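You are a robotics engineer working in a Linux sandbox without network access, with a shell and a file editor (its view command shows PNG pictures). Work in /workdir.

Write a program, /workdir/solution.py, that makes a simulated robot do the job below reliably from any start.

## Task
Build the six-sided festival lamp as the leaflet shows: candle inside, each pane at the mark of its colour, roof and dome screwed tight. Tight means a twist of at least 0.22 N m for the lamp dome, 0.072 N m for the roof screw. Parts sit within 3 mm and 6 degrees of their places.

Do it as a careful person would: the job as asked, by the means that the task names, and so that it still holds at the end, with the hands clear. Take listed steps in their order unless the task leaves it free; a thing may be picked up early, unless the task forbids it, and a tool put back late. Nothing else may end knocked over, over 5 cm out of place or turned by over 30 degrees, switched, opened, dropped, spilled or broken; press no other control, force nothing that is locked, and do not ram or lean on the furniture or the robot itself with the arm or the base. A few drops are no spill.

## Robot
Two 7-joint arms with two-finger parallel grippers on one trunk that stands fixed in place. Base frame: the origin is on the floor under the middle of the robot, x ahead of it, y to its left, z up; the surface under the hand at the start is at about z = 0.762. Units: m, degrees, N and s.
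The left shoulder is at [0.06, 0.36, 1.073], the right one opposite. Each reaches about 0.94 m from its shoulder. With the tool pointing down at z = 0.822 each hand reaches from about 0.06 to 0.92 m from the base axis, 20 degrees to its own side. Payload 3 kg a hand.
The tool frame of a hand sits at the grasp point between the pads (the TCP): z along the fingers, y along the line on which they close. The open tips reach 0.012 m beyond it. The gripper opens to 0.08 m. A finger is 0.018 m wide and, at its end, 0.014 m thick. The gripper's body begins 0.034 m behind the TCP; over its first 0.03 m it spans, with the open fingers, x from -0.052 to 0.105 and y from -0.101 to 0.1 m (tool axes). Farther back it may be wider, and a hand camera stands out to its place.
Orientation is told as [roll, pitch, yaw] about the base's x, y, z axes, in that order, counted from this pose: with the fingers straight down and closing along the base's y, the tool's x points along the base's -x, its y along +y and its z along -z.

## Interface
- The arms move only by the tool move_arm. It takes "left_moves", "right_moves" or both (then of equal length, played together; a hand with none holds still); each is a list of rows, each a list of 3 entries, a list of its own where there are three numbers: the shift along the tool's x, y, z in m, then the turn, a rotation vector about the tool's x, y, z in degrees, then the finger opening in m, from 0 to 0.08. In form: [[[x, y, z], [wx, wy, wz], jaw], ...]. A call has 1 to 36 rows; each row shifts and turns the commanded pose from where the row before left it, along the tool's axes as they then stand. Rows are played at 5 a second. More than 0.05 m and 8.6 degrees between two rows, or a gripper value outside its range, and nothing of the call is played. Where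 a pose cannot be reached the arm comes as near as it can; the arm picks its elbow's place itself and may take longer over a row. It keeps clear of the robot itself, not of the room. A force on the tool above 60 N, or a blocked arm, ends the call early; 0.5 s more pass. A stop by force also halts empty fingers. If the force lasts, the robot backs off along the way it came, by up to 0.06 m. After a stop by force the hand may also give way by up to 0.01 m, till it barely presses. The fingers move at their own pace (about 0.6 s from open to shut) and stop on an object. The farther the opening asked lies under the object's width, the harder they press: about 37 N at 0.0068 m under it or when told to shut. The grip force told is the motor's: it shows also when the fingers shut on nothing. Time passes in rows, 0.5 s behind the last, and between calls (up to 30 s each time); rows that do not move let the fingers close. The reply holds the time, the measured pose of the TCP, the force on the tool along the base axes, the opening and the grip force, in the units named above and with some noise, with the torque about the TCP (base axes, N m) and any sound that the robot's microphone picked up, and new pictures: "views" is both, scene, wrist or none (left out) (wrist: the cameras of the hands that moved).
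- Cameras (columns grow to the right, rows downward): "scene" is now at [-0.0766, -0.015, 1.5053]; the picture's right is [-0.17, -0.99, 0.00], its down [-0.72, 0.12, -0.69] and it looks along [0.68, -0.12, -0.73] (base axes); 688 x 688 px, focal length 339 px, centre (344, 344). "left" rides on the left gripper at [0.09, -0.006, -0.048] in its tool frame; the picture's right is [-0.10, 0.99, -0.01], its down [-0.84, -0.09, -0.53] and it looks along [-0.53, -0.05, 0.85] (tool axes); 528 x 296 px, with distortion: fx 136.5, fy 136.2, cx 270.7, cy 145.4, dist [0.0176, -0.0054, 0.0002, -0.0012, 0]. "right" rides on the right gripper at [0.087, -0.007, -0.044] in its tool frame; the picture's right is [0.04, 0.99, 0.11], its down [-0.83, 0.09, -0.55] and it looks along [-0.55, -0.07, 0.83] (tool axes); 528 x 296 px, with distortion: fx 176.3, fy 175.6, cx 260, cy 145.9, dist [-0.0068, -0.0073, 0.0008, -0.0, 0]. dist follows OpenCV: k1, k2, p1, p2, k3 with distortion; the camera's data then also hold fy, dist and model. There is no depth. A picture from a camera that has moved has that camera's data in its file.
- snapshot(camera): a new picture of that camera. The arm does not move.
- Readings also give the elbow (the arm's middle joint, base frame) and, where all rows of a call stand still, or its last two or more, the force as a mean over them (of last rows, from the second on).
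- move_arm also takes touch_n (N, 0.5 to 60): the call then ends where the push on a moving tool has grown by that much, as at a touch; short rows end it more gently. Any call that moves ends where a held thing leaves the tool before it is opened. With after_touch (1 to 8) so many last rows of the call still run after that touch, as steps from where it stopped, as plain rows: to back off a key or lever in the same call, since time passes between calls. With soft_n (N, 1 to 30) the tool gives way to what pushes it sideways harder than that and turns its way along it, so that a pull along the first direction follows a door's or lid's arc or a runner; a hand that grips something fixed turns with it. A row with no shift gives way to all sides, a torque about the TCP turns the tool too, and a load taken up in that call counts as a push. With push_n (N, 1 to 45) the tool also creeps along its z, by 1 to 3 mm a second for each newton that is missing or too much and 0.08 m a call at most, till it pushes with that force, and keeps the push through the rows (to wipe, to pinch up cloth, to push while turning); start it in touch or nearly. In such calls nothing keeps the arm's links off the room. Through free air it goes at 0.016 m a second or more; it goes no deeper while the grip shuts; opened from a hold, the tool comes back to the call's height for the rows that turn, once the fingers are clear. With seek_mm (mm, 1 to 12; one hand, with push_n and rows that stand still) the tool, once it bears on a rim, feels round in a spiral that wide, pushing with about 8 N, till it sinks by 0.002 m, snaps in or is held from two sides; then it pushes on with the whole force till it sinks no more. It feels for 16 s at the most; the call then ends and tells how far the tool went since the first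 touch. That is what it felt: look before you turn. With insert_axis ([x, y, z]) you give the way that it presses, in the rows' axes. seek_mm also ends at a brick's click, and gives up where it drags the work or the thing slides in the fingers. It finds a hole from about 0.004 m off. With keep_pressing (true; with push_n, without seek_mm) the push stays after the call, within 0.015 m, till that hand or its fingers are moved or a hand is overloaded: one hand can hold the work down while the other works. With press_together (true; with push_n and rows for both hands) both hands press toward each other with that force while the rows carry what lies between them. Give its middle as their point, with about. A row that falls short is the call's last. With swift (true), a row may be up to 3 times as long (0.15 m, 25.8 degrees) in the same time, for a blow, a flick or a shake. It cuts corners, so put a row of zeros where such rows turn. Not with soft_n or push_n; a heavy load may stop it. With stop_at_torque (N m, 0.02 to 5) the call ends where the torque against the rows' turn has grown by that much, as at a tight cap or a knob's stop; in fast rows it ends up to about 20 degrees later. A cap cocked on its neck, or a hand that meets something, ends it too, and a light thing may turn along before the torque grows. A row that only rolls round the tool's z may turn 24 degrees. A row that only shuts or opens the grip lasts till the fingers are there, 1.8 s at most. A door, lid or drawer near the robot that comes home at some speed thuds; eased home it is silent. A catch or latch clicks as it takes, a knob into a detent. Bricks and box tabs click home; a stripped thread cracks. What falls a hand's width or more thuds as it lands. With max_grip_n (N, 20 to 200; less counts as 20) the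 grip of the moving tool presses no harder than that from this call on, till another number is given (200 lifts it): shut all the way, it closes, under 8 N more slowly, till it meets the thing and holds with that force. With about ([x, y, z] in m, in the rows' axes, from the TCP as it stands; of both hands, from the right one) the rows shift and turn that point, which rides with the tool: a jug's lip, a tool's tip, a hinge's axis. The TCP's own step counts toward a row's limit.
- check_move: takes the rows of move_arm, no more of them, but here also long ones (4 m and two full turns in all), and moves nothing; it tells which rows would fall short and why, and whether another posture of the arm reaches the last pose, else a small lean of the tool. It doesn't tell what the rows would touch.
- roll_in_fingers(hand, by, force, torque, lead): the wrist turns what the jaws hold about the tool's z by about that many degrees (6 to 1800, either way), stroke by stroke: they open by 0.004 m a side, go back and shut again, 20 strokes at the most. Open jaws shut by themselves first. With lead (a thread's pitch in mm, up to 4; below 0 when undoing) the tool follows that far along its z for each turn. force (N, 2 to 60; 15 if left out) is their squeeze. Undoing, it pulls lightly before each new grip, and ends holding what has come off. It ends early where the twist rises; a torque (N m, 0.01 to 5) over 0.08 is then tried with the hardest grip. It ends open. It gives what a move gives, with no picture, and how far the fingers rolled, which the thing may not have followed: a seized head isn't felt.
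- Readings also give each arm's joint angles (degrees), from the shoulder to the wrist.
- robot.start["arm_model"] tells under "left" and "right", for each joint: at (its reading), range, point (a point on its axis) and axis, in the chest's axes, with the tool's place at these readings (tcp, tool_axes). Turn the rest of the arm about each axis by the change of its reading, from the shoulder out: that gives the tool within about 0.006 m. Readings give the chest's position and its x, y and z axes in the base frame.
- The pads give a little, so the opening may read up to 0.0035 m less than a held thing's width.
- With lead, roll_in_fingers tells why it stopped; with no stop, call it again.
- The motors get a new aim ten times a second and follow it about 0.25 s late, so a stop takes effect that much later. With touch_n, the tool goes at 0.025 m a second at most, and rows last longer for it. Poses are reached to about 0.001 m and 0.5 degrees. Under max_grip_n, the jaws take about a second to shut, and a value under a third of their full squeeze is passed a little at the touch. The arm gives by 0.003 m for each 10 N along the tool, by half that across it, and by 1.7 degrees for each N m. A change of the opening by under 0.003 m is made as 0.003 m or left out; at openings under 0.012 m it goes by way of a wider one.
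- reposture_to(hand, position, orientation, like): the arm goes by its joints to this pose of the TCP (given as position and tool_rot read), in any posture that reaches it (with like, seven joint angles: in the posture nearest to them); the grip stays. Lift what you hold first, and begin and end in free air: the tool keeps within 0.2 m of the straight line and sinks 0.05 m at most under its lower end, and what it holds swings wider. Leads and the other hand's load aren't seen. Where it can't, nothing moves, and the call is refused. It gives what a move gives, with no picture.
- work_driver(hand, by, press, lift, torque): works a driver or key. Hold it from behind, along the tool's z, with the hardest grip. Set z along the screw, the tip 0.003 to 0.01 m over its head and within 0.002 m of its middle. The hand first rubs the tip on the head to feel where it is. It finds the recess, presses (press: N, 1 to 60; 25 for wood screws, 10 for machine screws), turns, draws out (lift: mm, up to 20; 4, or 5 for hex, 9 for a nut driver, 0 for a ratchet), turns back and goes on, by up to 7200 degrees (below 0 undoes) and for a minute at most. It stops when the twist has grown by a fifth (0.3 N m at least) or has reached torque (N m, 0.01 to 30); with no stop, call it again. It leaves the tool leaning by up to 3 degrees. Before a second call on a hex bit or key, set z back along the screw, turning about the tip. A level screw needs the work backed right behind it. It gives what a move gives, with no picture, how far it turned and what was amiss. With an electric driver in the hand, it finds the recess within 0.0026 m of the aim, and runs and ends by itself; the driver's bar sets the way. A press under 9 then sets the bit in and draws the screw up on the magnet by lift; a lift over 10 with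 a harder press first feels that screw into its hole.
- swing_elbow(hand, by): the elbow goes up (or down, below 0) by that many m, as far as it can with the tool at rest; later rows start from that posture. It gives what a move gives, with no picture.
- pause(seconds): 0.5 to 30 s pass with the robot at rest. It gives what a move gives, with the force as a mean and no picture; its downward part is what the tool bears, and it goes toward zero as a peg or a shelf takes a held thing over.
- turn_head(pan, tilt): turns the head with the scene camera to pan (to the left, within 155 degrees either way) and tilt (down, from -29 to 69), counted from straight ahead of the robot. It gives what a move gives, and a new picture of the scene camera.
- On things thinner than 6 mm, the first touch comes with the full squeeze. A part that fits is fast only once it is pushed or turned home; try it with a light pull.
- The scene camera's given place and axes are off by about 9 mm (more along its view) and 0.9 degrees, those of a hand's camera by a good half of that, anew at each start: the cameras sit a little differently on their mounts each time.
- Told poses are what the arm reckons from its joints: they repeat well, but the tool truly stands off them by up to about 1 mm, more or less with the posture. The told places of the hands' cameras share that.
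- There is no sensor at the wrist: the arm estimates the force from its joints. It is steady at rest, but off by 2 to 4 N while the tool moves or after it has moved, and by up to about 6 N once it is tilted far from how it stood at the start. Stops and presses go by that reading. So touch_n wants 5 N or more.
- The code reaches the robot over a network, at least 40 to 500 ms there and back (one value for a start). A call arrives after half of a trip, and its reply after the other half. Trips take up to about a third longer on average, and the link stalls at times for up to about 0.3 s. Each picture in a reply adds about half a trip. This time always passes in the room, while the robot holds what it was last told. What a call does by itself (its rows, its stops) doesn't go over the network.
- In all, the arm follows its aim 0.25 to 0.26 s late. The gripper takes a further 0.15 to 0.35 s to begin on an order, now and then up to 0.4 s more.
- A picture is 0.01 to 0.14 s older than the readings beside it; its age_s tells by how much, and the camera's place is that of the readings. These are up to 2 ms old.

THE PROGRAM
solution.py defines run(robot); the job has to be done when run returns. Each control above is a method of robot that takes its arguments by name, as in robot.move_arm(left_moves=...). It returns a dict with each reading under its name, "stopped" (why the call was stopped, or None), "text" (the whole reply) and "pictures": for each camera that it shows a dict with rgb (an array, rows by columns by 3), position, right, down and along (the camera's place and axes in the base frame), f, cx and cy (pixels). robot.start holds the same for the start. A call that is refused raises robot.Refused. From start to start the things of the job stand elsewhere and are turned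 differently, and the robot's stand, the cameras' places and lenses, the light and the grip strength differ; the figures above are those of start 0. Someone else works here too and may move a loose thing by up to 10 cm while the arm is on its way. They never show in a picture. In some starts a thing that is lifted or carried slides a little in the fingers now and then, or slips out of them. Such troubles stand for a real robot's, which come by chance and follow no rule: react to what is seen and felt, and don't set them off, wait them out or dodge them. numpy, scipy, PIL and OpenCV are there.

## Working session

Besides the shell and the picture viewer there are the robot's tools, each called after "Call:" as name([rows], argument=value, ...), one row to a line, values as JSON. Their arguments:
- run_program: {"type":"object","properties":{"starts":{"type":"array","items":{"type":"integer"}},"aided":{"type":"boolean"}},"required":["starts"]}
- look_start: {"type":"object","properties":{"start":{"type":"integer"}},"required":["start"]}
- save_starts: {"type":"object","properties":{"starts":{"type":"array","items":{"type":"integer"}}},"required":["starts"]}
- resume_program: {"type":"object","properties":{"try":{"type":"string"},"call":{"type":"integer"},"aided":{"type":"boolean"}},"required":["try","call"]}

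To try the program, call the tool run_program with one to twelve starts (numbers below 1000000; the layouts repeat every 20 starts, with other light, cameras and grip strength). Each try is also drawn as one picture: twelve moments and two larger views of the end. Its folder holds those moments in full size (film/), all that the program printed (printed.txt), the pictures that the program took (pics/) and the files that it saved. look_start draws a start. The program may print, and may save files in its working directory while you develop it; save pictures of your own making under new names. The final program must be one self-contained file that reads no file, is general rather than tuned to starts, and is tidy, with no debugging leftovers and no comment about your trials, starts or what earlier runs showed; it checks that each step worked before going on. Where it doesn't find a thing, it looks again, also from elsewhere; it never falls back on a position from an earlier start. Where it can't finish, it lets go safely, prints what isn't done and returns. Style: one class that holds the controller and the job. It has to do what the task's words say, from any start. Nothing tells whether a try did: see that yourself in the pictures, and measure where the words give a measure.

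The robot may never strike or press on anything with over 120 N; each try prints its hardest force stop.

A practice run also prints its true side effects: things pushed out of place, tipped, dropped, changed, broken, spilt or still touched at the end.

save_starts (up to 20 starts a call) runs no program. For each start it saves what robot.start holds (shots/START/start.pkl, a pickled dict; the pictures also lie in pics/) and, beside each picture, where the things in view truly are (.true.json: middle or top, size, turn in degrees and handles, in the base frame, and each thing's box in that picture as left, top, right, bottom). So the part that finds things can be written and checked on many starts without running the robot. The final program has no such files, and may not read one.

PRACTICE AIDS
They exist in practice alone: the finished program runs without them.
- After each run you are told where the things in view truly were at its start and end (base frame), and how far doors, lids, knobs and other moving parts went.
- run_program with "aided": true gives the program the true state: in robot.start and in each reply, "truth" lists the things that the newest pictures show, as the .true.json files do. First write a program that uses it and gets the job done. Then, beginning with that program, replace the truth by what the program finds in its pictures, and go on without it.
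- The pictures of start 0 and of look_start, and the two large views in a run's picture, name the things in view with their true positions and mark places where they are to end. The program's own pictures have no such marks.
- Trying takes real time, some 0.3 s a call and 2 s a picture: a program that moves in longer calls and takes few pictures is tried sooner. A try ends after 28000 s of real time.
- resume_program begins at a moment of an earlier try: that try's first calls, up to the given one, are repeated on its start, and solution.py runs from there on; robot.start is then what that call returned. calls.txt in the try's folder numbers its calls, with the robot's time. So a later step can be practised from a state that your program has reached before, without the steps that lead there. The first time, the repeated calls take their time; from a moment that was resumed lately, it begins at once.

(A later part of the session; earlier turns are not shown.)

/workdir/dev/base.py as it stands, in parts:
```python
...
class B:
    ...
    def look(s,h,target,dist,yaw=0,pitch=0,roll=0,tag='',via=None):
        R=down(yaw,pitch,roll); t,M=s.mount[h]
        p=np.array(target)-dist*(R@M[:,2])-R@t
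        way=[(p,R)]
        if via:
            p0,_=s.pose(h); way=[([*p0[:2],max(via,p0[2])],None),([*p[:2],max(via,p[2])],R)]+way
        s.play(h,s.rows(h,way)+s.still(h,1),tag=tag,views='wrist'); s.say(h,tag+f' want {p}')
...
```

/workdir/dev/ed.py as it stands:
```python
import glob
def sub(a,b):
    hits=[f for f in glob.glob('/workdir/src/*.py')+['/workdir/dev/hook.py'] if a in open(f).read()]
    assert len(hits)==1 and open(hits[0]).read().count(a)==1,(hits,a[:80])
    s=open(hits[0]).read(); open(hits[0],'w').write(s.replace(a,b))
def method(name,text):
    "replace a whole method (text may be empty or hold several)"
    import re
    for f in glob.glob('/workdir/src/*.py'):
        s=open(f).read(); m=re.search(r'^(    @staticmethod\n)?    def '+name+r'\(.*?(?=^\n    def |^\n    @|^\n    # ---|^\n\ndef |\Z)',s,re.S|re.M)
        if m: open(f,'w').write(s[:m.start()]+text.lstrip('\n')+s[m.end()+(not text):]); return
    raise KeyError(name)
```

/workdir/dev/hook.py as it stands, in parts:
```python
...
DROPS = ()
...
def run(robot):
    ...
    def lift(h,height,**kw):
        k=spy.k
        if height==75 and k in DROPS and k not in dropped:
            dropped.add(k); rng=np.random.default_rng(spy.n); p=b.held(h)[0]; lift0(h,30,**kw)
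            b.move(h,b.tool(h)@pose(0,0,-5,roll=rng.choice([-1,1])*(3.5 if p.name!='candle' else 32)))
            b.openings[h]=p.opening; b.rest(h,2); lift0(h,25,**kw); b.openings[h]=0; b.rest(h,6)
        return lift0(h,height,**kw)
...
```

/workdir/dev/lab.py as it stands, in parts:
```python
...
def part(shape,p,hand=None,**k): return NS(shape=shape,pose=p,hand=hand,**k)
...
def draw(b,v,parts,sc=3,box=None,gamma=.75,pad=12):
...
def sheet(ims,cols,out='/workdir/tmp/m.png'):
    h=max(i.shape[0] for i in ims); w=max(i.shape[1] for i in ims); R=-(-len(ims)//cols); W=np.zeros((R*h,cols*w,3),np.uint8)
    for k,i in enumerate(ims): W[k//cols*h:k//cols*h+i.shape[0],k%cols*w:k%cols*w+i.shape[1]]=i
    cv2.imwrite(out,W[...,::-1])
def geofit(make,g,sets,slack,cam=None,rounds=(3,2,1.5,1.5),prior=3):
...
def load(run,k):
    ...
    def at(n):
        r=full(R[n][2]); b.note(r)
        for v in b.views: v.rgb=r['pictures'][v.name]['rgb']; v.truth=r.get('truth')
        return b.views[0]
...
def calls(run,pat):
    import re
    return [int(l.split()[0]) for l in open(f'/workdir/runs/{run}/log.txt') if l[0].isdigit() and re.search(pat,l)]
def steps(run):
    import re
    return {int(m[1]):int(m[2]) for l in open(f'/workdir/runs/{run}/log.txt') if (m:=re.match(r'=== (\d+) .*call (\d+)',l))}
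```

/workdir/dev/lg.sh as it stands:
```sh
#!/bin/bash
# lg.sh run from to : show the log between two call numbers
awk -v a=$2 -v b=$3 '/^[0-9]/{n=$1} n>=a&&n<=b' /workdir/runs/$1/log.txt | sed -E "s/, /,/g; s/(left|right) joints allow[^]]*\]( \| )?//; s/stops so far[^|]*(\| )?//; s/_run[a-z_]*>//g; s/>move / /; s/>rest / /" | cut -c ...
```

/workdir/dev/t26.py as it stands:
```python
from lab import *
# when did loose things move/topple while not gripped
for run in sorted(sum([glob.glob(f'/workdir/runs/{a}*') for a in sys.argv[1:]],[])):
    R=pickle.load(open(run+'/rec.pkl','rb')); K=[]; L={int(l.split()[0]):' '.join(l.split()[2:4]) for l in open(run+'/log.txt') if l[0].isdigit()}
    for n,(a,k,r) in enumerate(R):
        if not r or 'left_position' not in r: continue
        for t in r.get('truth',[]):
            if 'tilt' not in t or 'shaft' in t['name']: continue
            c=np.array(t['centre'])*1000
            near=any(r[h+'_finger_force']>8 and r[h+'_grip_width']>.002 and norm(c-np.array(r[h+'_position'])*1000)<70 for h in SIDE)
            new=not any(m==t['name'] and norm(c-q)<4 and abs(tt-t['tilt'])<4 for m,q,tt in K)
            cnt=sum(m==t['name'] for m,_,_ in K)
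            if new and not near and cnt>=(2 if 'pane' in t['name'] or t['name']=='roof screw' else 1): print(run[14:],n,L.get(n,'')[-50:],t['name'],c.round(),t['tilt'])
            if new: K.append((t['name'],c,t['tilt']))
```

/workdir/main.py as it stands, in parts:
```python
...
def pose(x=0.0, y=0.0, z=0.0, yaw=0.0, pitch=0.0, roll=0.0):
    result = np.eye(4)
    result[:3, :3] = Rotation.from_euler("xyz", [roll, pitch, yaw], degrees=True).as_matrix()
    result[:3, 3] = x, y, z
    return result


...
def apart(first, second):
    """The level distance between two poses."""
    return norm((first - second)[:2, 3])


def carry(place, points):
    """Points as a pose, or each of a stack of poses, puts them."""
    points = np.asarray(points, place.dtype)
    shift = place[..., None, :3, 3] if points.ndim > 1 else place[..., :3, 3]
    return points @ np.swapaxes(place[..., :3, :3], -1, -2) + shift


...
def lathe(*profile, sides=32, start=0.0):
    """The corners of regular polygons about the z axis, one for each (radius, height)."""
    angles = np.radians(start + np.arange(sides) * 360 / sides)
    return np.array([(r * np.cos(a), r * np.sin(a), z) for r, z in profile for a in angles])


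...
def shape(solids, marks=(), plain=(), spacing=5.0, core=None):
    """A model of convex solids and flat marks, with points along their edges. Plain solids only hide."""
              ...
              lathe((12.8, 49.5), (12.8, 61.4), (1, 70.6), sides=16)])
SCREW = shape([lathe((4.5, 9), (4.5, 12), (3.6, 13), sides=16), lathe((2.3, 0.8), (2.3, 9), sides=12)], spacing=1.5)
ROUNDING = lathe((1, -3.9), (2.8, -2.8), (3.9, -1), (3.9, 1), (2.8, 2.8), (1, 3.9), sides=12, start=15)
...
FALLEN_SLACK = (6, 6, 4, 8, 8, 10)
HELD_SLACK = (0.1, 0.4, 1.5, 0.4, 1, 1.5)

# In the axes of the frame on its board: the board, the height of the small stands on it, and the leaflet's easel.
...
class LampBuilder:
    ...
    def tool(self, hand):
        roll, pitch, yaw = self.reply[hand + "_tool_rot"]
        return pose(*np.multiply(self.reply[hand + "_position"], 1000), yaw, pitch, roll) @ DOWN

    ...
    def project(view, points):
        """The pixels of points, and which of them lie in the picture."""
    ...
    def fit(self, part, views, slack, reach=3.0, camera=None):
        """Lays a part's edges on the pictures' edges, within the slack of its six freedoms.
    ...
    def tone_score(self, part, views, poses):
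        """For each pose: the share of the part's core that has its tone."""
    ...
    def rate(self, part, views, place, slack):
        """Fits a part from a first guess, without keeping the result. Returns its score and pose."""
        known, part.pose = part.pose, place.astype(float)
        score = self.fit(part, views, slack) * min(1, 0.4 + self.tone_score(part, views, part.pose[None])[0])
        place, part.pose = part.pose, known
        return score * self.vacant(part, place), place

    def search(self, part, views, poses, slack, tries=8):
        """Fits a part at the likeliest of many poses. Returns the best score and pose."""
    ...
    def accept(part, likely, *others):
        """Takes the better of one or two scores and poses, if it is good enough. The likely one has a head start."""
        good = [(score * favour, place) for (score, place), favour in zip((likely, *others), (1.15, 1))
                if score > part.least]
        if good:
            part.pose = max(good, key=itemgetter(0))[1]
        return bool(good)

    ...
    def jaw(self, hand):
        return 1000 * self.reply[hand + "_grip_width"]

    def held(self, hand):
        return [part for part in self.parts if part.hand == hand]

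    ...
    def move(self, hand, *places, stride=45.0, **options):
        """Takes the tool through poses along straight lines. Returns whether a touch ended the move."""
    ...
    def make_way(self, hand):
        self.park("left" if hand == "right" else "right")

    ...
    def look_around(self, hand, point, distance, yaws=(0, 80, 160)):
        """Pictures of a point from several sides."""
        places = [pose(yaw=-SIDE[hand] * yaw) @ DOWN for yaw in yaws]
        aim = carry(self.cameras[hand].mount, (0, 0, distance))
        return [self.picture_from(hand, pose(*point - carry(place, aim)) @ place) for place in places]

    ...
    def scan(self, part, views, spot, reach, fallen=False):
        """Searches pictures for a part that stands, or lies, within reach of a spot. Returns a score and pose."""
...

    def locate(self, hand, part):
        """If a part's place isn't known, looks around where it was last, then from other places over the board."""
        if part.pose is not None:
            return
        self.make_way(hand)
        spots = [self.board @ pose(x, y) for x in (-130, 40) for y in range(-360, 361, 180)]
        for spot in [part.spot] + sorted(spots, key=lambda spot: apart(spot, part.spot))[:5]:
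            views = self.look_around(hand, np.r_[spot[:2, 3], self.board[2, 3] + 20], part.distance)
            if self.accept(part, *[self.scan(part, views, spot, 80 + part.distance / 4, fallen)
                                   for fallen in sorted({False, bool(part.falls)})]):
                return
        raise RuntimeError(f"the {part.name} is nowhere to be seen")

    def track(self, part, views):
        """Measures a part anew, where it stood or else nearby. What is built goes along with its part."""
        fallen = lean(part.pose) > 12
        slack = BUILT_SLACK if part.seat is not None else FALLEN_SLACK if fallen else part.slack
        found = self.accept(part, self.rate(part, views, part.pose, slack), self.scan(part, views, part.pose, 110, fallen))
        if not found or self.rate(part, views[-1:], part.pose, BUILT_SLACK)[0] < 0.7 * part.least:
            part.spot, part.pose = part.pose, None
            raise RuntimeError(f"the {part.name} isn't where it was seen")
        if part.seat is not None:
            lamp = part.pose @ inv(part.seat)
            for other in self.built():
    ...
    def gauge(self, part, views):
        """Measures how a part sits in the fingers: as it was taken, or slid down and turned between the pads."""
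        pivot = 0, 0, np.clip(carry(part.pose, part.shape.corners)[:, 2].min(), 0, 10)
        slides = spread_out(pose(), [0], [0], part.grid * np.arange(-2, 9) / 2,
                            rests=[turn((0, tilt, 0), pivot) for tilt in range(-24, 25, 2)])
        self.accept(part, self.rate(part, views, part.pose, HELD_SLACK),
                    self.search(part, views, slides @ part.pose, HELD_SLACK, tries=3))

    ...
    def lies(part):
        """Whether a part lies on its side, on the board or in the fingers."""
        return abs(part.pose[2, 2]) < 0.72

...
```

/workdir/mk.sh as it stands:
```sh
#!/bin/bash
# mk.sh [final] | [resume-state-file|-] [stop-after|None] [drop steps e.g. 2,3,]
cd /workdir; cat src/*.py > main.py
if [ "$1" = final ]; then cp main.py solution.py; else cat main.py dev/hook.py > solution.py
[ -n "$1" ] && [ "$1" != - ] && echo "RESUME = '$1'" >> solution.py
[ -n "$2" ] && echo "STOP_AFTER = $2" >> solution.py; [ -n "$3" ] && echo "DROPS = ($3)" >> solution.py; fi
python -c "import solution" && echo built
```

View /workdir/tmp/m.png

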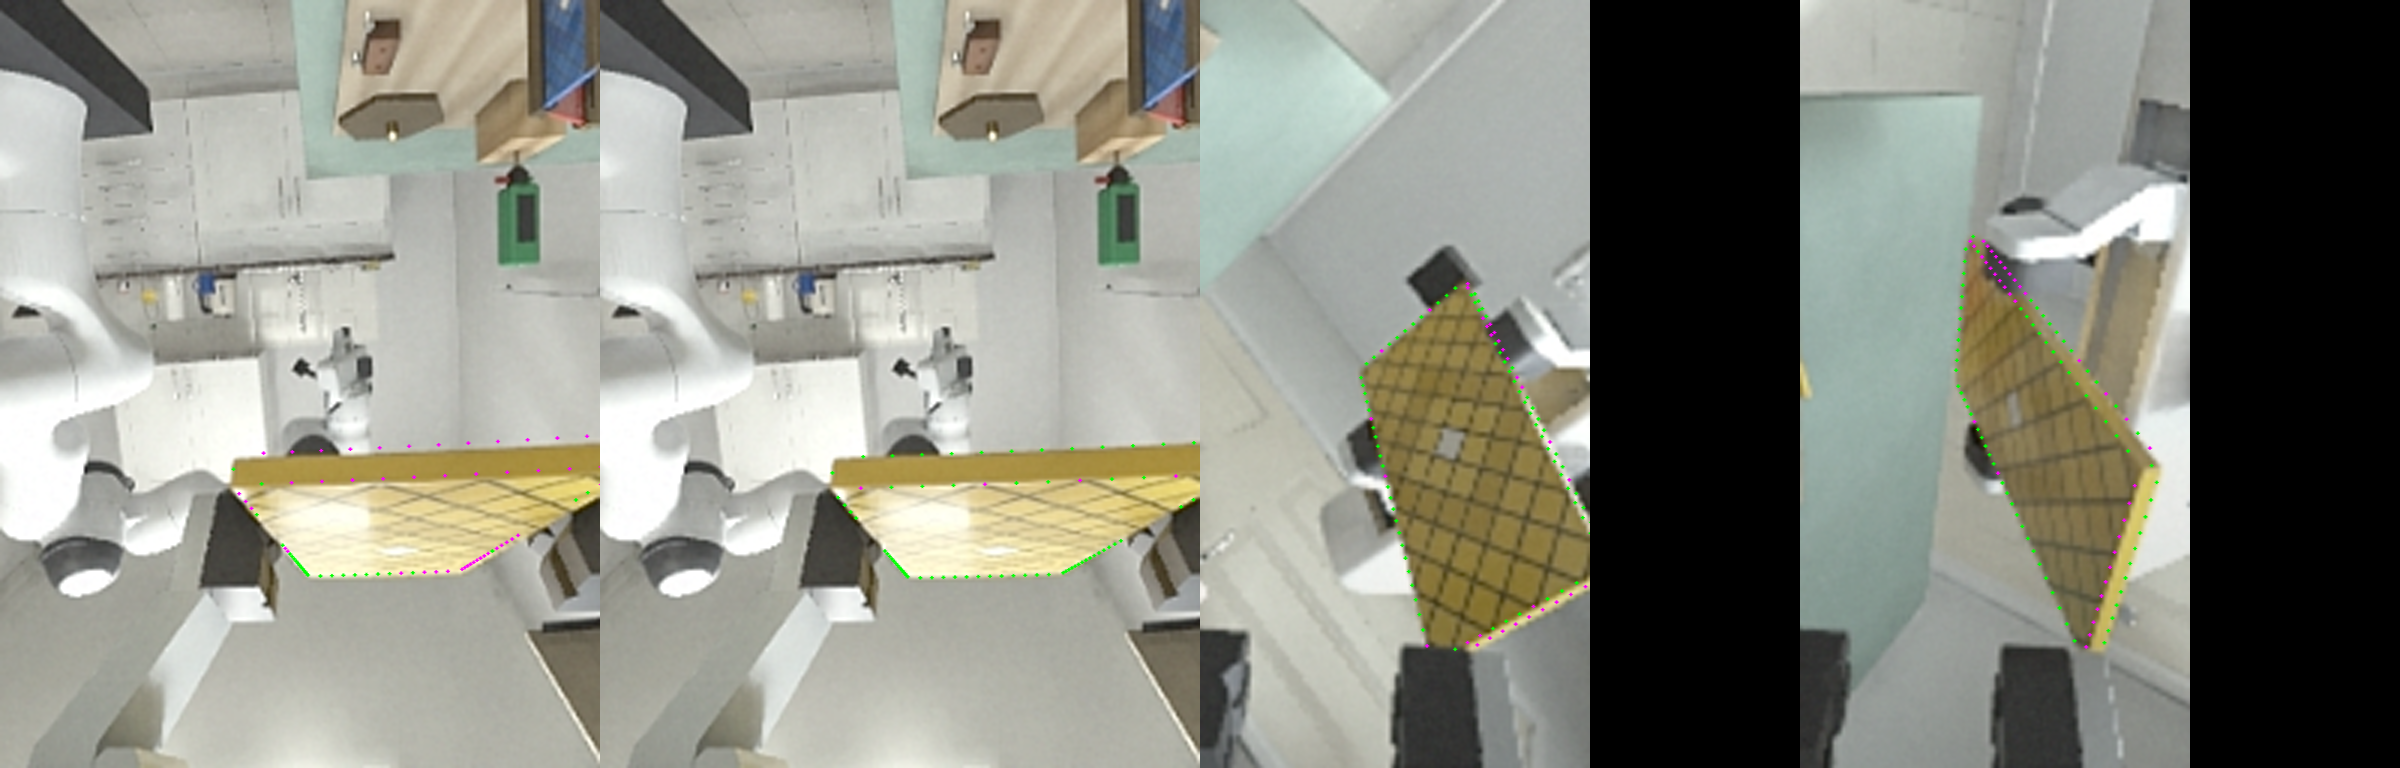

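```bash
cd /workdir/dev; cat > e.py <<'E'
from ed import *
sub('''        score = self.fit(part, views, slack) * min(1, 0.4 + self.tone_score(part, views, part.pose[None])[0])
''','''        score = self.fit(part, views, slack)
        if not part.hand:
            score *= min(1, 0.4 + self.tone_score(part, views, part.pose[None])[0])
''')
sub('''        self.accept(part, self.rate(part, views, part.pose, HELD_SLACK),
                    self.search(part, views, slides @ part.pose, HELD_SLACK, tries=3))''','''        # A thin part is seen end-on, so its distance from the camera is best left as it was taken.
        slack = 0.1 if self.jaw(part.hand) < 10 else 1.5, 0.4, 1.5, 0.4, 1, 1.5
        self.accept(part, self.rate(part, views, part.pose, slack), self.search(part, views, slides @ part.pose, slack, 3))''')
sub('HELD_SLACK = (0.1, 0.4, 1.5, 0.4, 1, 1.5)\n','')
sub("if height==75 and k in DROPS and k not in dropped:","if height==75 and k in DROPS and k not in dropped and not b.lies(b.held(h)[0]):")
E
python e.py; cd ..; ./mk.sh /workdir/runs/028_start15/state10.pkl None 10,11
```

```text
built
```

Call:
resume_program(try="028_start15", call=249, aided=true)

```text
start 15: the program ran to its end; ended at 1032 s after 192 calls; force stops 0; side effects: none; picture: runs/030_start15/film.png
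truly, at the start (base frame, m): blue mosaic pane middle [0.517, 0.327, 0.777], turned -163.0 degrees; red mosaic pane middle [0.421, 0.196, 0.777], turned -86.0 degrees; yellow mosaic pane middle [0.35, 0.189, 0.777], turned -147.0 degrees; blue mosaic pane middle [0.354, 0.308, 0.777], turned 173.0 degrees; red mosaic pane middle [0.501, 0.212, 0.777], turned 151.0 degrees; yellow mosaic pane middle [0.428, 0.318, 0.777], turned 167.0 degrees; battery candle middle [0.422, -0.116, 0.773], turned 170.0 degrees; lamp roof middle [0.376, -0.301, 0.743], turned 64.0 degrees; roof screw middle [0.348, -0.142, 0.74], turned -84.0 degrees; lamp dome middle [0.576, -0.162, 0.76], turned 55.0 degrees; electric cross screwdriver middle [0.574, -0.297, 0.884], turned -84.0 degrees; way bar (green end pushed in: it drives in; red: o middle [0.569, -0.297, 0.833], slid to 0.005 (shut -0.005, open 0.005); tool block middle [0.575, -0.296, 0.76], turned -84.0 degrees; festival lamp leaflet middle [0.743, 0.153, 0.844], turned -83.0 degrees; lamp frame middle [0.477, 0.031, 0.786], turned -84.0 degrees; lamp board middle [0.457, 0.029, 0.729], turned -84.0 degrees
truly, at the end (base frame, m): blue mosaic pane middle [0.535, 0.036, 0.793], turned -85.0 degrees; red mosaic pane middle [0.454, -0.02, 0.793], turned -25.0 degrees; yellow mosaic pane middle [0.511, -0.015, 0.793], turned -145.0 degrees; blue mosaic pane middle [0.421, 0.026, 0.793], turned 95.0 degrees; red mosaic pane middle [0.502, 0.084, 0.793], turned 155.0 degrees; yellow mosaic pane middle [0.446, 0.078, 0.793], turned 35.0 degrees; battery candle middle [0.479, 0.032, 0.789], turned 140.0 degrees; lamp roof middle [0.478, 0.032, 0.859], turned -85.0 degrees; lamp dome middle [0.478, 0.032, 0.886], turned 170.0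 degrees; electric cross screwdriver middle [0.576, -0.294, 0.884], turned -85.0 degrees; way bar (green end pushed in: it drives in; red: o middle [0.571, -0.295, 0.833], slid to 0.005 (shut -0.005, open 0.005)
truly, parts that move: way bar (green end pushed in: it drives in; red: o slides from -5 (shut) to 5 (open) mm: 5 at the start, 5 to 5 on the way, 5 at the end; electric cross screwdriver shaft turns from 0 (shut) to 360 (open) degrees: -0 at the start, -3711.7 to -0 on the way, -3711.7 at the end
[270] Trouble with starting screw 1: the screw slipped out of the fingers
[323] Trouble with starting screw 2: the screw slipped out of the fingers
[441] The lamp is built.
[441] sim 1031s real 751s
```

```bash
cd /workdir; dev/lg.sh 030_start15 249 445 150 | grep -E "search|===|!!!|checked" | sed 's/search //'; dev/lg.sh 030_start15 420 434 260 | grep tighten | cut -d' ' -f1,2,4-
```

```text
    screw  True [0.72,0.42] [347.4,-142.0,734.1,0.0,0.0,5.8] err [-0.6,0.0,0.6] yaw -0.2 lean 0.0/0
    screw  True [0.72,0.7] [347.7,-141.9,733.7,0.0,0.0,5.8] err [-0.3,0.1,0.2] yaw -0.2 lean 0.0/0
!!! Trouble with starting screw 1: the screw slipped out of the fingers
    screw  True [0.73,0.42] [348.2,-142.1,734.2,0.0,0.0,5.8] err [-0.8,0.9,0.7] yaw -0.2 lean 0.0/0
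    screw  True [0.57,0.58] [347.7,-142.5,734.0,-0.0,0.0,5.8] err [-1.3,0.5,0.5] yaw -0.2 lean 0.0/0
    screw HELD True [0.46,0.48] [0.1,-0.2,21.5,179.8,-0.2,-150.0] err [-1.2,0.5,0.2] yaw 0.1 lean 0.4/1
    roof  True [0.81,0.81] [476.4,31.8,840.4,-0.0,0.0,6.4] err [-0.6,0.8,-0.1] yaw 0.4 lean 0.0/0
=== 11 starting screw 2 (call 303)
    screw  True [0.48,0.41] [329.7,-93.5,734.7,-0.0,0.0,5.8] err [-0.3,1.5,1.2] yaw 33.8 lean 0.0/8
    screw  True [0.52,0.56] [329.7,-94.0,734.3,-0.0,-0.0,5.8] err [-0.3,1.0,0.8] yaw 33.8 lean 0.0/8
!!! Trouble with starting screw 2: the screw slipped out of the fingers
    screw  True [0.47,0.38] [329.1,-94.6,734.5,-0.0,0.0,5.8] err [-0.9,0.4,1.0] yaw 32.8 lean 0.0/7
    screw  True [0.53,0.53] [329.3,-93.3,734.0,-0.0,-0.0,5.8] err [-0.7,1.7,0.5] yaw 32.8 lean 0.0/7
    screw HELD False [0.34,0.34] [7.5,-0.0,19.2,180.0,0.0,-75.0] err [-0.7,2.1,0.3] yaw 33.9 lean 0.0/6
    roof  True [0.75,0.75] [477.0,32.6,841.2,0.0,0.0,5.8] err [-1.0,0.6,0.7] yaw 0.8 lean 0.0/0
=== 12 tightening screw 1 (call 369)
    screwdriver  True [0.9,0.9] [574.9,-293.4,731.0,0.6,-0.4,5.6] err [-0.1,1.8,-0.0] yaw -0.4 lean 0.8/1
    screwdriver HELD True [0.81,0.81] [1.0,0.1,198.2,179.6,0.0,-90.2] err [-0.4,1.0,0.8] yaw 0.4 lean 0.9/1
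    roof  True [0.78,0.78] [476.8,32.7,841.0,0.0,0.0,5.8] err [-1.2,0.7,0.5] yaw -0.2 lean 0.0/0
=== 13 tightening screw 2 (call 387)
    screwdriver HELD True [0.84,0.84] [0.5,0.0,198.2,179.8,0.0,-90.1] err [-0.1,0.7,0.9] yaw 0.3 lean 0.4/0
    roof  True [0.62,0.29] [477.3,33.1,841.1,0.0,0.0,5.7] err [-0.7,1.1,0.6] yaw -0.3 lean 0.0/0
=== 14 putting the screwdriver back (call 398)
    screwdriver HELD True [0.86,0.86] [0.6,0.0,198.2,179.8,0.0,-90.1] err [0.3,0.4,0.3] yaw 0.6 lean 0.1/0
    tool block  True [0.73,0.73] [574.5,-294.6,725.3,0.0,0.0,5.8] err [-0.5,1.4,0.3] yaw -0.2 lean 0.0/0
=== 15 the dome (call 409)
    dome  True [0.73,0.73] [575.8,-160.7,725.4,0.0,0.0,10.8] err [-0.2,1.3,0.7] yaw -44.2 lean 0.0/0
    dome HELD True [0.61,0.65] [0.7,0.4,54.4,-179.6,-0.2,165.7] err [-0.3,-0.1,1.7] yaw -44.7 lean 0.8/1
    roof  True [0.8,0.8] [477.5,32.7,841.1,0.0,0.0,5.8] err [-0.5,0.7,0.6] yaw -0.2 lean 0.0/0
=== 16 tightening the dome (call 426)
=== 17 checking the dome (call 434)
    roof  True [0.76,0.75] [477.6,33.0,841.3,0.0,0.0,5.4] err [-0.4,1.0,0.8] yaw 0.4 lean 0.0/0
    checked [0.6277372262773723,10.76297068080953,0.38400974364945384]
!!! The lamp is built.
!!! sim 1031s real 751s
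=== 16 the dome (call 426)
427 t974 tighten_dome [477.9,32.5,906.8] [-0.3,-0.7,-29.4] F [-0.3,0.0,0.2] Mz -0.15 w40.7  fingers rolled: 1040.0 | strokes: 7
428 t1001 tighten_dome [477.7,32.8,906.0] [-0.1,0.4,133.3] F [0.7,0.2,0.2] Mz -0.07 w39.9  fingers rolled: 69.0 | strokes: 2 | stopped: the twist at the wrist rose to the torque asked for
429 t1002 tighten_dome [477.7,32.8,906.0] [-0.1,0.4,133.3] F [0.8,0.2,0.1] Mz -0.08 w44.8  
430 t1004 tighten_dome>grip [477.7,32.8,906.0] [-0.1,0.4,133.3] F [0.7,0.2,0.1] Mz -0.06 w25.1  
431 t1006 tighten_dome [477.8,33.0,905.9] [-0.1,0.4,133.3] F [-2.1,-6.8,24.3] Mz -0.02 w25.1  
432 t1008 tighten_dome [477.8,33.1,905.9] [-0.1,0.4,133.2] F [-1.4,-6.3,23.8] Mz 0.44 w25.1  
433 t1010 tighten_dome>grip [477.8,33.0,905.9] [-0.2,0.4,133.2] F [0.6,0.4,0.0] Mz -0.09 w44.8  
434 t1012 tighten_dome>lift>lift [477.4,32.6,945.9] [-0.2,0.4,132.2] F [0.6,0.4,-0.4] Mz -0.07 w44.8  
```

View /workdir/runs/030_start15/film.png

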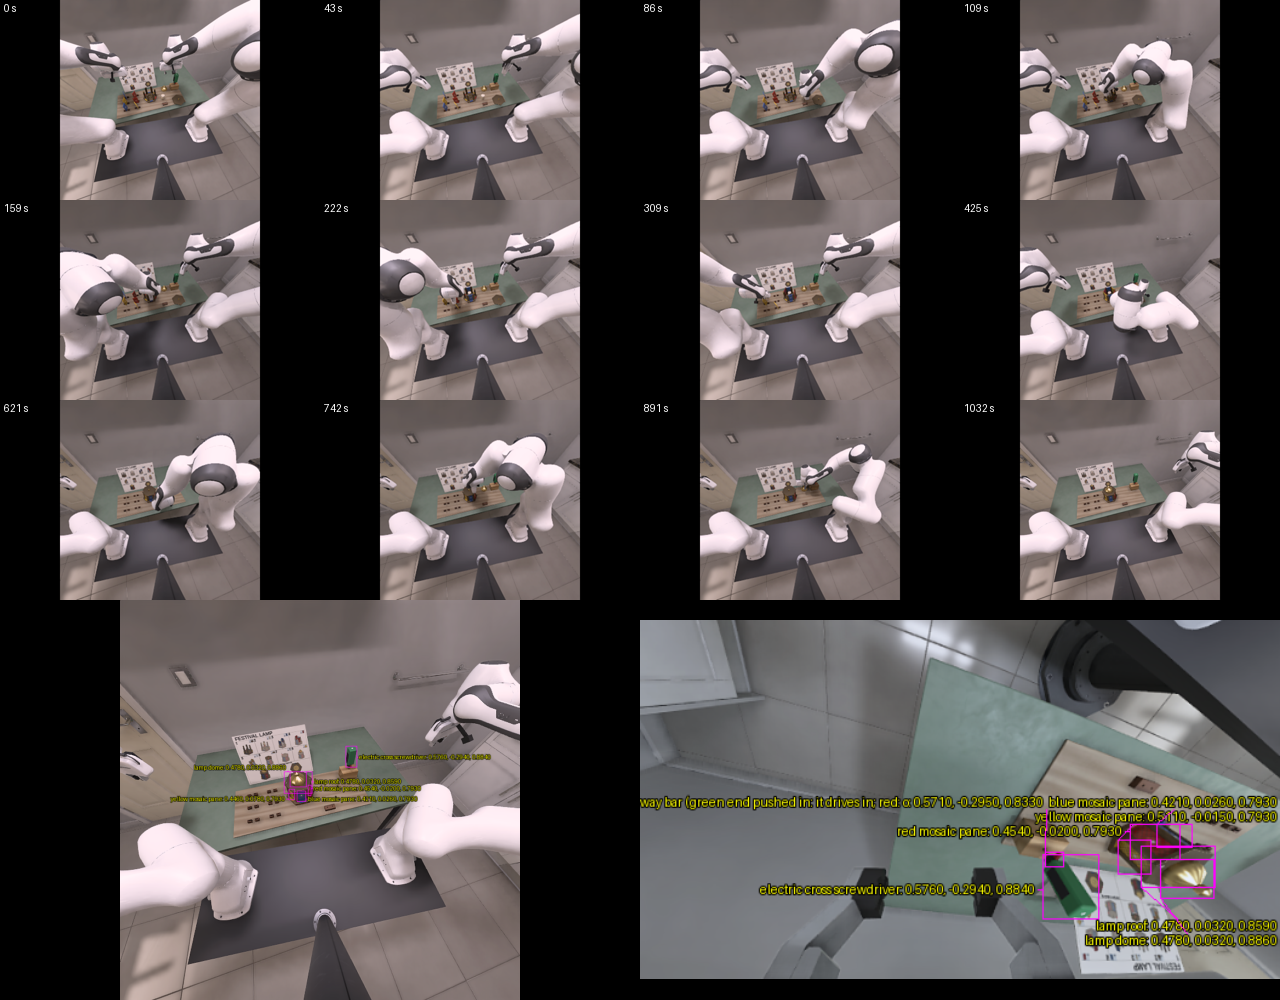

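```bash
cd /workdir/dev; cat > t27.py <<'E'
from lab import *
CASES=[]
for run,ks in (('026_start14',(9,10)),('027_start17',(9,10)),('028_start11',(10,)),('028_start15',(10,))):
    st=steps(run)
    for k in ks:
        b=load(run,k); H=[c for c in calls(run,'hunt.*PIC') if c>st[k]][:3]; A=[c for c in calls(run,'approach.*PIC') if c>st[k]][:2]
        far=[b.at(n) for n in H]; near=[v for v in [b.at(n) for n in A] if v.jaw>12]; p=b.screws[k-ks[0]]
        s,q=b.scan(p,far,b.holder.pose,100); CASES.append((run,b,p,far,near,q))
if __name__=='__main__':
    ims=[]
    for run,b,p,far,near,q in CASES:
        s,p.pose=b.rate(p,far+near,q,p.slack); print(run,[round(b.rate(p,V,q,p.slack)[0],2) for V in(far,near)],b.tone_score(p,far,q[None]))
        for v in (far+near+near)[:5]:
            u=b.project(v,carry(p.pose,np.array([[0,0,8.]])))[0][0].astype(int)
            ims+=[draw(b,v,[],5,np.r_[u-15,u+15]),draw(b,v,[p],5,np.r_[u-15,u+15])]
    sheet(ims,10)
E
python t27.py
```

```text
Traceback (most recent call last):
  File "/workdir/dev/t27.py", line 8, in <module>
    s,q=b.scan(p,far,b.holder.pose,100); CASES.append((run,b,p,far,near,q))
        ~~~~~~^^^^^^^^^^^^^^^^^^^^^^^^^
  File "/workdir/main.py", line 694, in scan
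    return self.search(part, views, poses, FALLEN_SLACK if fallen else part.slack)
           ~~~~~~~~~~~^^^^^^^^^^^^^^^^^^^^^^^^^^^^^^^^^^^^^^^^^^^^^^^^^^^^^^^^^^^^
  File "/workdir/main.py", line 479, in search
    tones = np.concatenate([self.tone_score(part, views, some) for some in np.array_split(poses, 8)])
ValueError: zero-dimensional arrays cannot be concatenated
```

View /workdir/tmp/m.png

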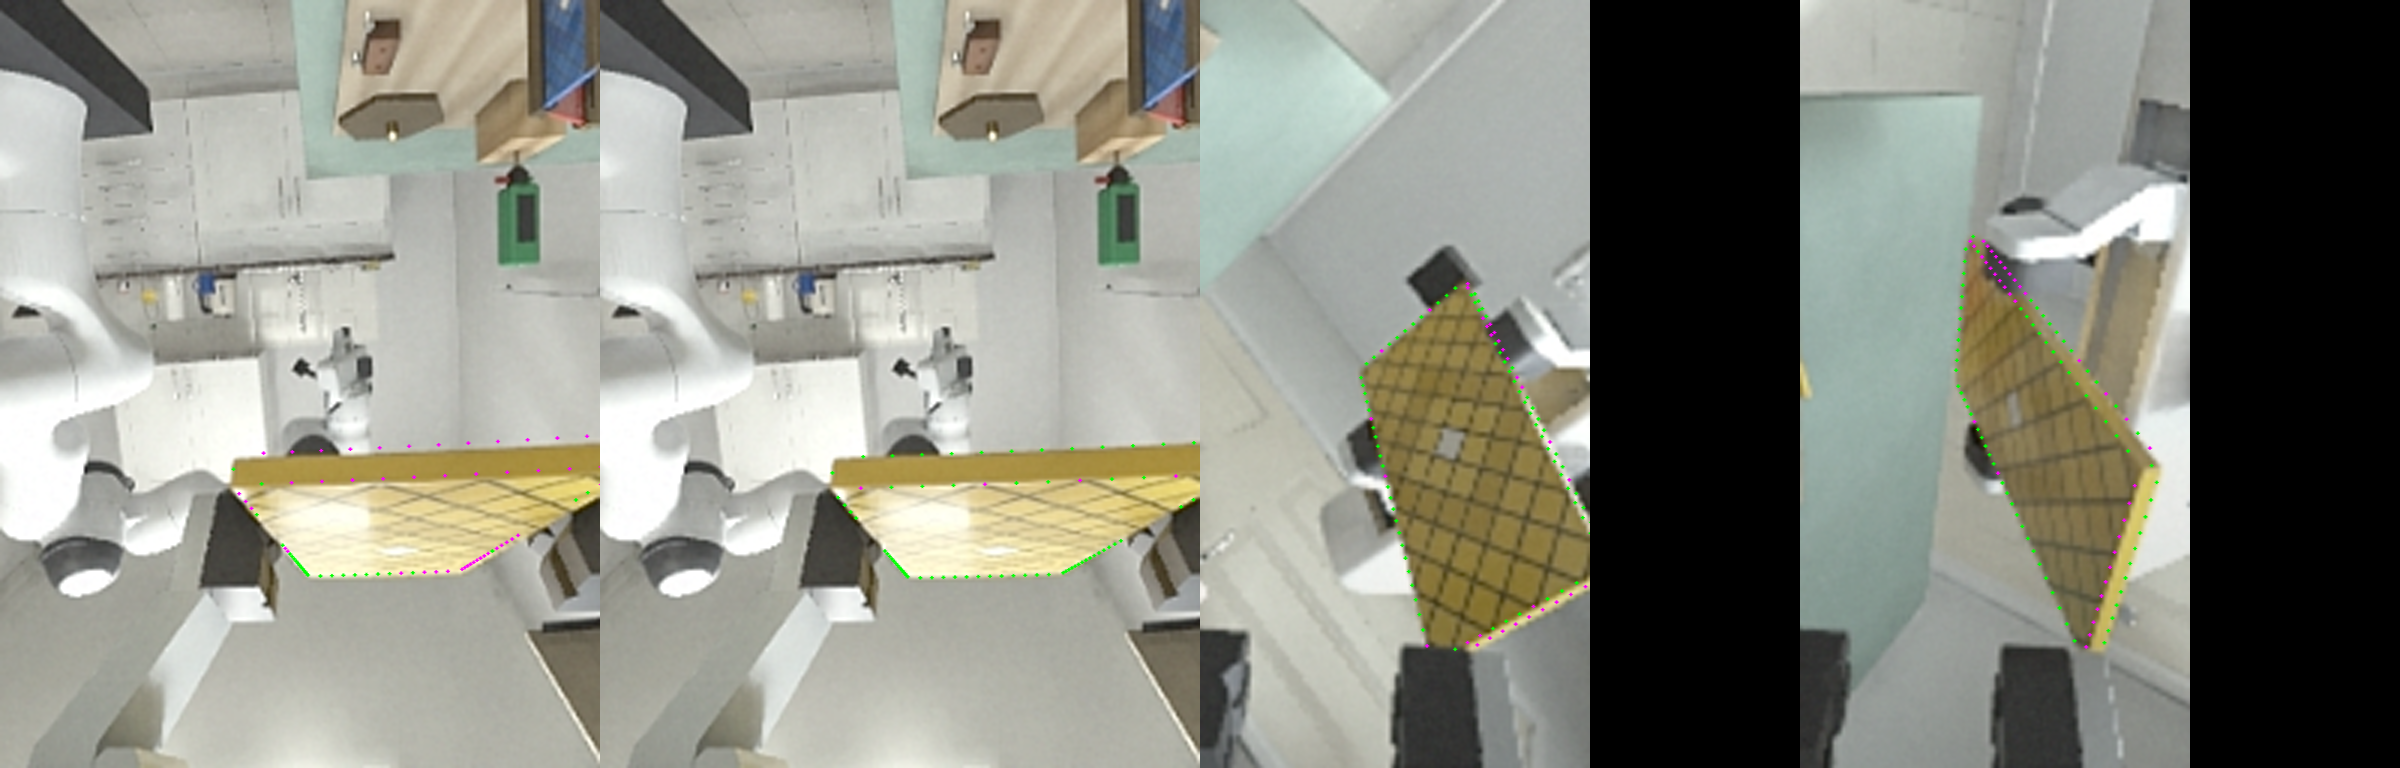

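```bash
cd /workdir/dev; sed -i "s/        far=\[b.at(n) for n in H\]/        if not H: continue\n        far=[b.at(n) for n in H]/" t27.py; python t27.py
```

```text
027_start17 [np.float64(0.45), np.float64(0.65)] [0.77]
027_start17 [np.float64(0.4), np.float64(0.65)] [0.91]
028_start11 [np.float64(0.48), np.float64(0.67)] [0.82]
028_start15 [np.float64(0.69), np.float64(0.74)] [0.94]
```

View /workdir/tmp/m.png

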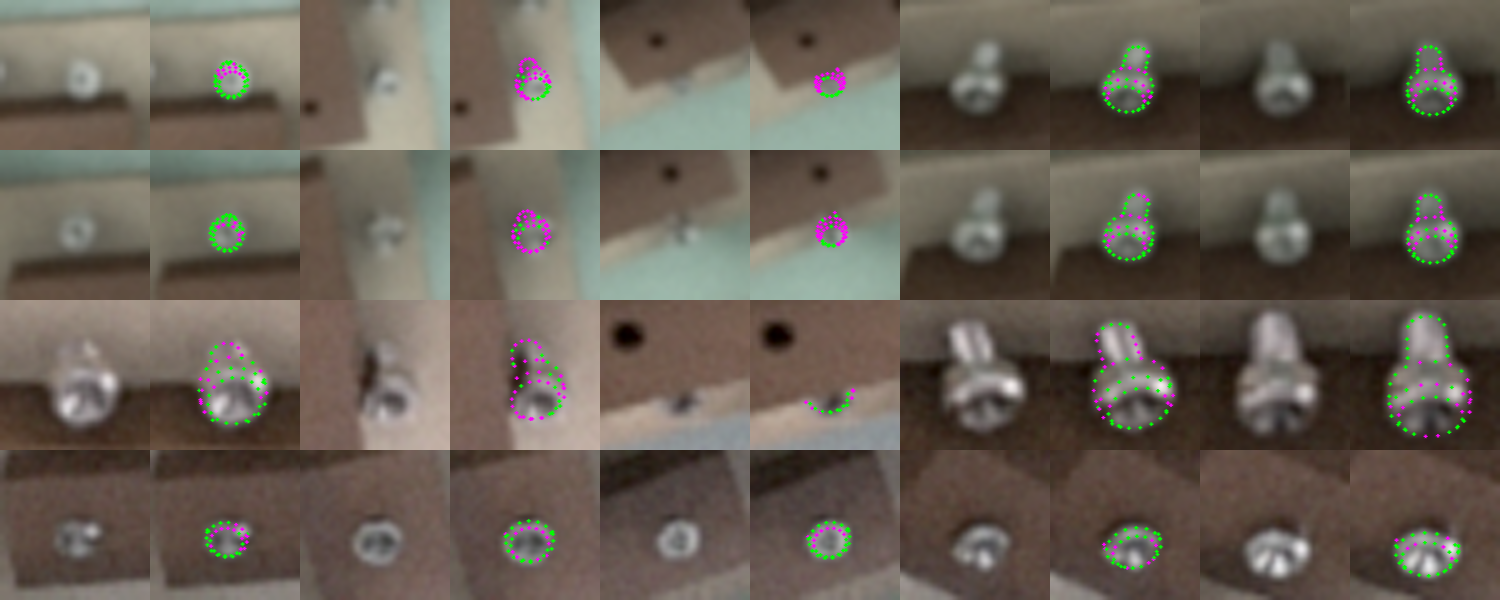

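```bash
cd /workdir/dev; cat > t22.py <<'E'
from t27 import *
def make(r,u,c,rt,t,rs,z0): return shape([lathe((r,u),(r,c),(rt,t),sides=16),lathe((rs,z0),(rs,u),sides=12)],spacing=1.5)
sets=[]
for run,b,p,far,near,q in CASES: p.pose=b.rate(p,far+near,q,p.slack)[1]; sets.append((b,p,far+near))
g=geofit(make,dict(r=4.3,u=9.3,c=11.5,rt=3.0,t=13,rs=2.2,z0=.8),sets,(3,3,.4,.1,.1,.1),rounds=(1.5,)*4,prior=.5)
def show(S):
    out=[]
    for run,b,p,far,near,q in CASES:
        p.shape=S; out.append([round(float(b.rate(p,V,q,p.slack)[0]),2) for V in(far,near)])
    b=load('028_start11',11); p=b.screws[1]; p.shape=S; H=[c for c in calls('028_start11','hunt.*PIC') if c>322]; F=[]
    for i in (0,1,4):
        V=[b.at(n) for n in H[3*i:3*i+3]]; v=V[0]; spot=v.tool@v.camera.mount@pose(z=150); F.append([round(float(b.scan(p,V,spot,117,f)[0]),2) for f in(0,1)])
    print(out,'false',F)
show(SCREW); show(make(**g))
show(shape([lathe((g['r'],g['u']),(g['r'],g['c']),(g['rt'],g['t']),sides=16),lathe((g['rs'],g['z0']),(g['rs'],g['u']),sides=12)],marks=[lathe((2.3,g['t']),sides=12)],spacing=1.5))
E
python t22.py
```

```text
{'r': 4.41, 'u': 9.06, 'c': 11.73, 'rt': 3.38, 't': 13.14, 'rs': 2.6, 'z0': 0.86} score [0.61 0.55 0.58 0.72]
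[[0.45, 0.65], [0.4, 0.65], [0.48, 0.67], [0.69, 0.74]] false [[0.29, 0.34], [0.21, 0.4], [0.29, 0.48]]
[[0.48, 0.76], [0.42, 0.74], [0.55, 0.64], [0.72, 0.74]] false [[0.32, 0.33], [0.24, 0.4], [0.31, 0.41]]
[[0.45, 0.69], [0.39, 0.65], [0.49, 0.52], [0.62, 0.64]] false [[0.36, 0.32], [0.23, 0.38], [0.3, 0.42]]
```

```bash
cd /workdir/dev; cat > e.py <<'E'
from ed import *
sub('SCREW = shape([lathe((4.5, 9), (4.5, 12), (3.6, 13), sides=16), lathe((2.3, 0.8), (2.3, 9), sides=12)], spacing=1.5)',
    'SCREW = shape([lathe((4.4, 9), (4.4, 11.7), (3.4, 13.1), sides=16), lathe((2.55, 0.9), (2.55, 9), sides=12)],\n              spacing=1.5)')
method('locate','''
    def locate(self, hand, part):
        """If a part's place isn't known, looks around where it was last, then from other places over the board.

        What is doubtful gets a closer look.
        """
        def guesses(spot, distance, reach):
            views = self.look_around(hand, np.r_[spot[:2, 3], self.board[2, 3] + 20], distance)
            return [self.scan(part, views, spot, reach, fallen) for fallen in sorted({False, bool(part.falls)})]

        if part.pose is not None:
            return
        self.make_way(hand)
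        spots = [self.board @ pose(x, y) for x in (-130, 40) for y in range(-360, 361, 180)]
        for spot in [part.spot] + sorted(spots, key=lambda spot: apart(spot, part.spot))[:4]:
            found = guesses(spot, part.distance, 80 + part.distance / 4)
            for score, place in sorted(found, key=itemgetter(0), reverse=True):
                if abs(score - part.least) < 0.13:
                    found = guesses(place @ pose(z=part.shape.top / 2), 0.65 * part.distance, 10 * part.grid)
                if self.accept(part, *found):
                    return
        raise RuntimeError(f"the {part.name} is nowhere to be seen")
''')
sub("""            b.move(h,b.tool(h)@pose(0,0,-5,roll=rng.choice([-1,1])*(3.5 if p.name!='candle' else 32)))
""","""            if p.name=='screw': b.move(h,pose(rng.uniform(8,40),rng.uniform(-20,20),25)@b.tool(h)@pose(yaw=rng.uniform(-30,60))@pose(pitch=rng.choice([-25,25])))
            else: b.move(h,b.tool(h)@pose(0,0,-5,roll=rng.choice([-1,1])*(rng.uniform(1.5,3) if p.name!='candle' else 32)))
""")
sub("np.random.default_rng(spy.n)","np.random.default_rng()")
E
python e.py; cd ..; ./mk.sh /workdir/runs/028_start15/state10.pkl 12 10,11
```

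```text
built
```

Call:
resume_program(try="028_start15", call=249, aided=true)

```text
start 15: the program ran to its end; ended at 1098 s after 201 calls; force stops 0; side effects: mosaic screw1 was dropped, not set down; picture: runs/031_start15/film.png
truly, at the start (base frame, m): blue mosaic pane middle [0.517, 0.327, 0.777], turned -163.0 degrees; red mosaic pane middle [0.421, 0.196, 0.777], turned -86.0 degrees; yellow mosaic pane middle [0.35, 0.189, 0.777], turned -147.0 degrees; blue mosaic pane middle [0.354, 0.308, 0.777], turned 173.0 degrees; red mosaic pane middle [0.501, 0.212, 0.777], turned 151.0 degrees; yellow mosaic pane middle [0.428, 0.318, 0.777], turned 167.0 degrees; battery candle middle [0.422, -0.116, 0.773], turned 170.0 degrees; lamp roof middle [0.376, -0.301, 0.743], turned 64.0 degrees; roof screw middle [0.348, -0.142, 0.74], turned -84.0 degrees; lamp dome middle [0.576, -0.162, 0.76], turned 55.0 degrees; electric cross screwdriver middle [0.574, -0.297, 0.884], turned -84.0 degrees; way bar (green end pushed in: it drives in; red: o middle [0.569, -0.297, 0.833], slid to 0.005 (shut -0.005, open 0.005); tool block middle [0.575, -0.296, 0.76], turned -84.0 degrees; festival lamp leaflet middle [0.743, 0.153, 0.844], turned -83.0 degrees; lamp frame middle [0.477, 0.031, 0.786], turned -84.0 degrees; lamp board middle [0.457, 0.029, 0.729], turned -84.0 degrees
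truly, at the end (base frame, m): red mosaic pane middle [0.454, -0.02, 0.793], turned -24.0 degrees; yellow mosaic pane middle [0.509, -0.014, 0.793], turned -144.0 degrees; blue mosaic pane middle [0.419, 0.026, 0.793], turned 96.0 degrees; red mosaic pane middle [0.5, 0.085, 0.793], turned 156.0 degrees; yellow mosaic pane middle [0.444, 0.079, 0.793], turned 35.0 degrees; lamp roof middle [0.477, 0.032, 0.859], turned -84.0 degrees; lamp dome middle [0.576, -0.162, 0.76], turned 55.0 degrees; electric cross screwdriver middle [0.574, -0.297, 0.884], turned -84.0 degrees; way bar (green end pushed in: it drives in; red: o middle [0.569, -0.297, 0.833], slid to 0.005 (shut -0.005, open 0.005)
truly, parts that move: way bar (green end pushed in: it drives in; red: o slides from -5 (shut) to 5 (open) mm: 5 at the start, 5 to 5 on the way, 5 at the end; electric cross screwdriver shaft turns from 0 (shut) to 360 (open) degrees: -0 at the start, -0 to -0 on the way, -0 at the end
[275] Trouble with starting screw 1: the screw slipped out of the fingers
[348] Trouble with starting screw 2: the right hand doesn't get there
[349] Trouble with starting screw 2: the right hand doesn't get there
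[350] Trouble with starting screw 2: the right hand doesn't get there
[351] Trouble with starting screw 2: the right hand doesn't get there
[430] Trouble with starting screw 2: the screw isn't where it was seen
[449] Trouble with starting screw 2: the screw isn't where it was seen
[450] Not done: starting screw 2
[450] sim 1098s real 606s
```

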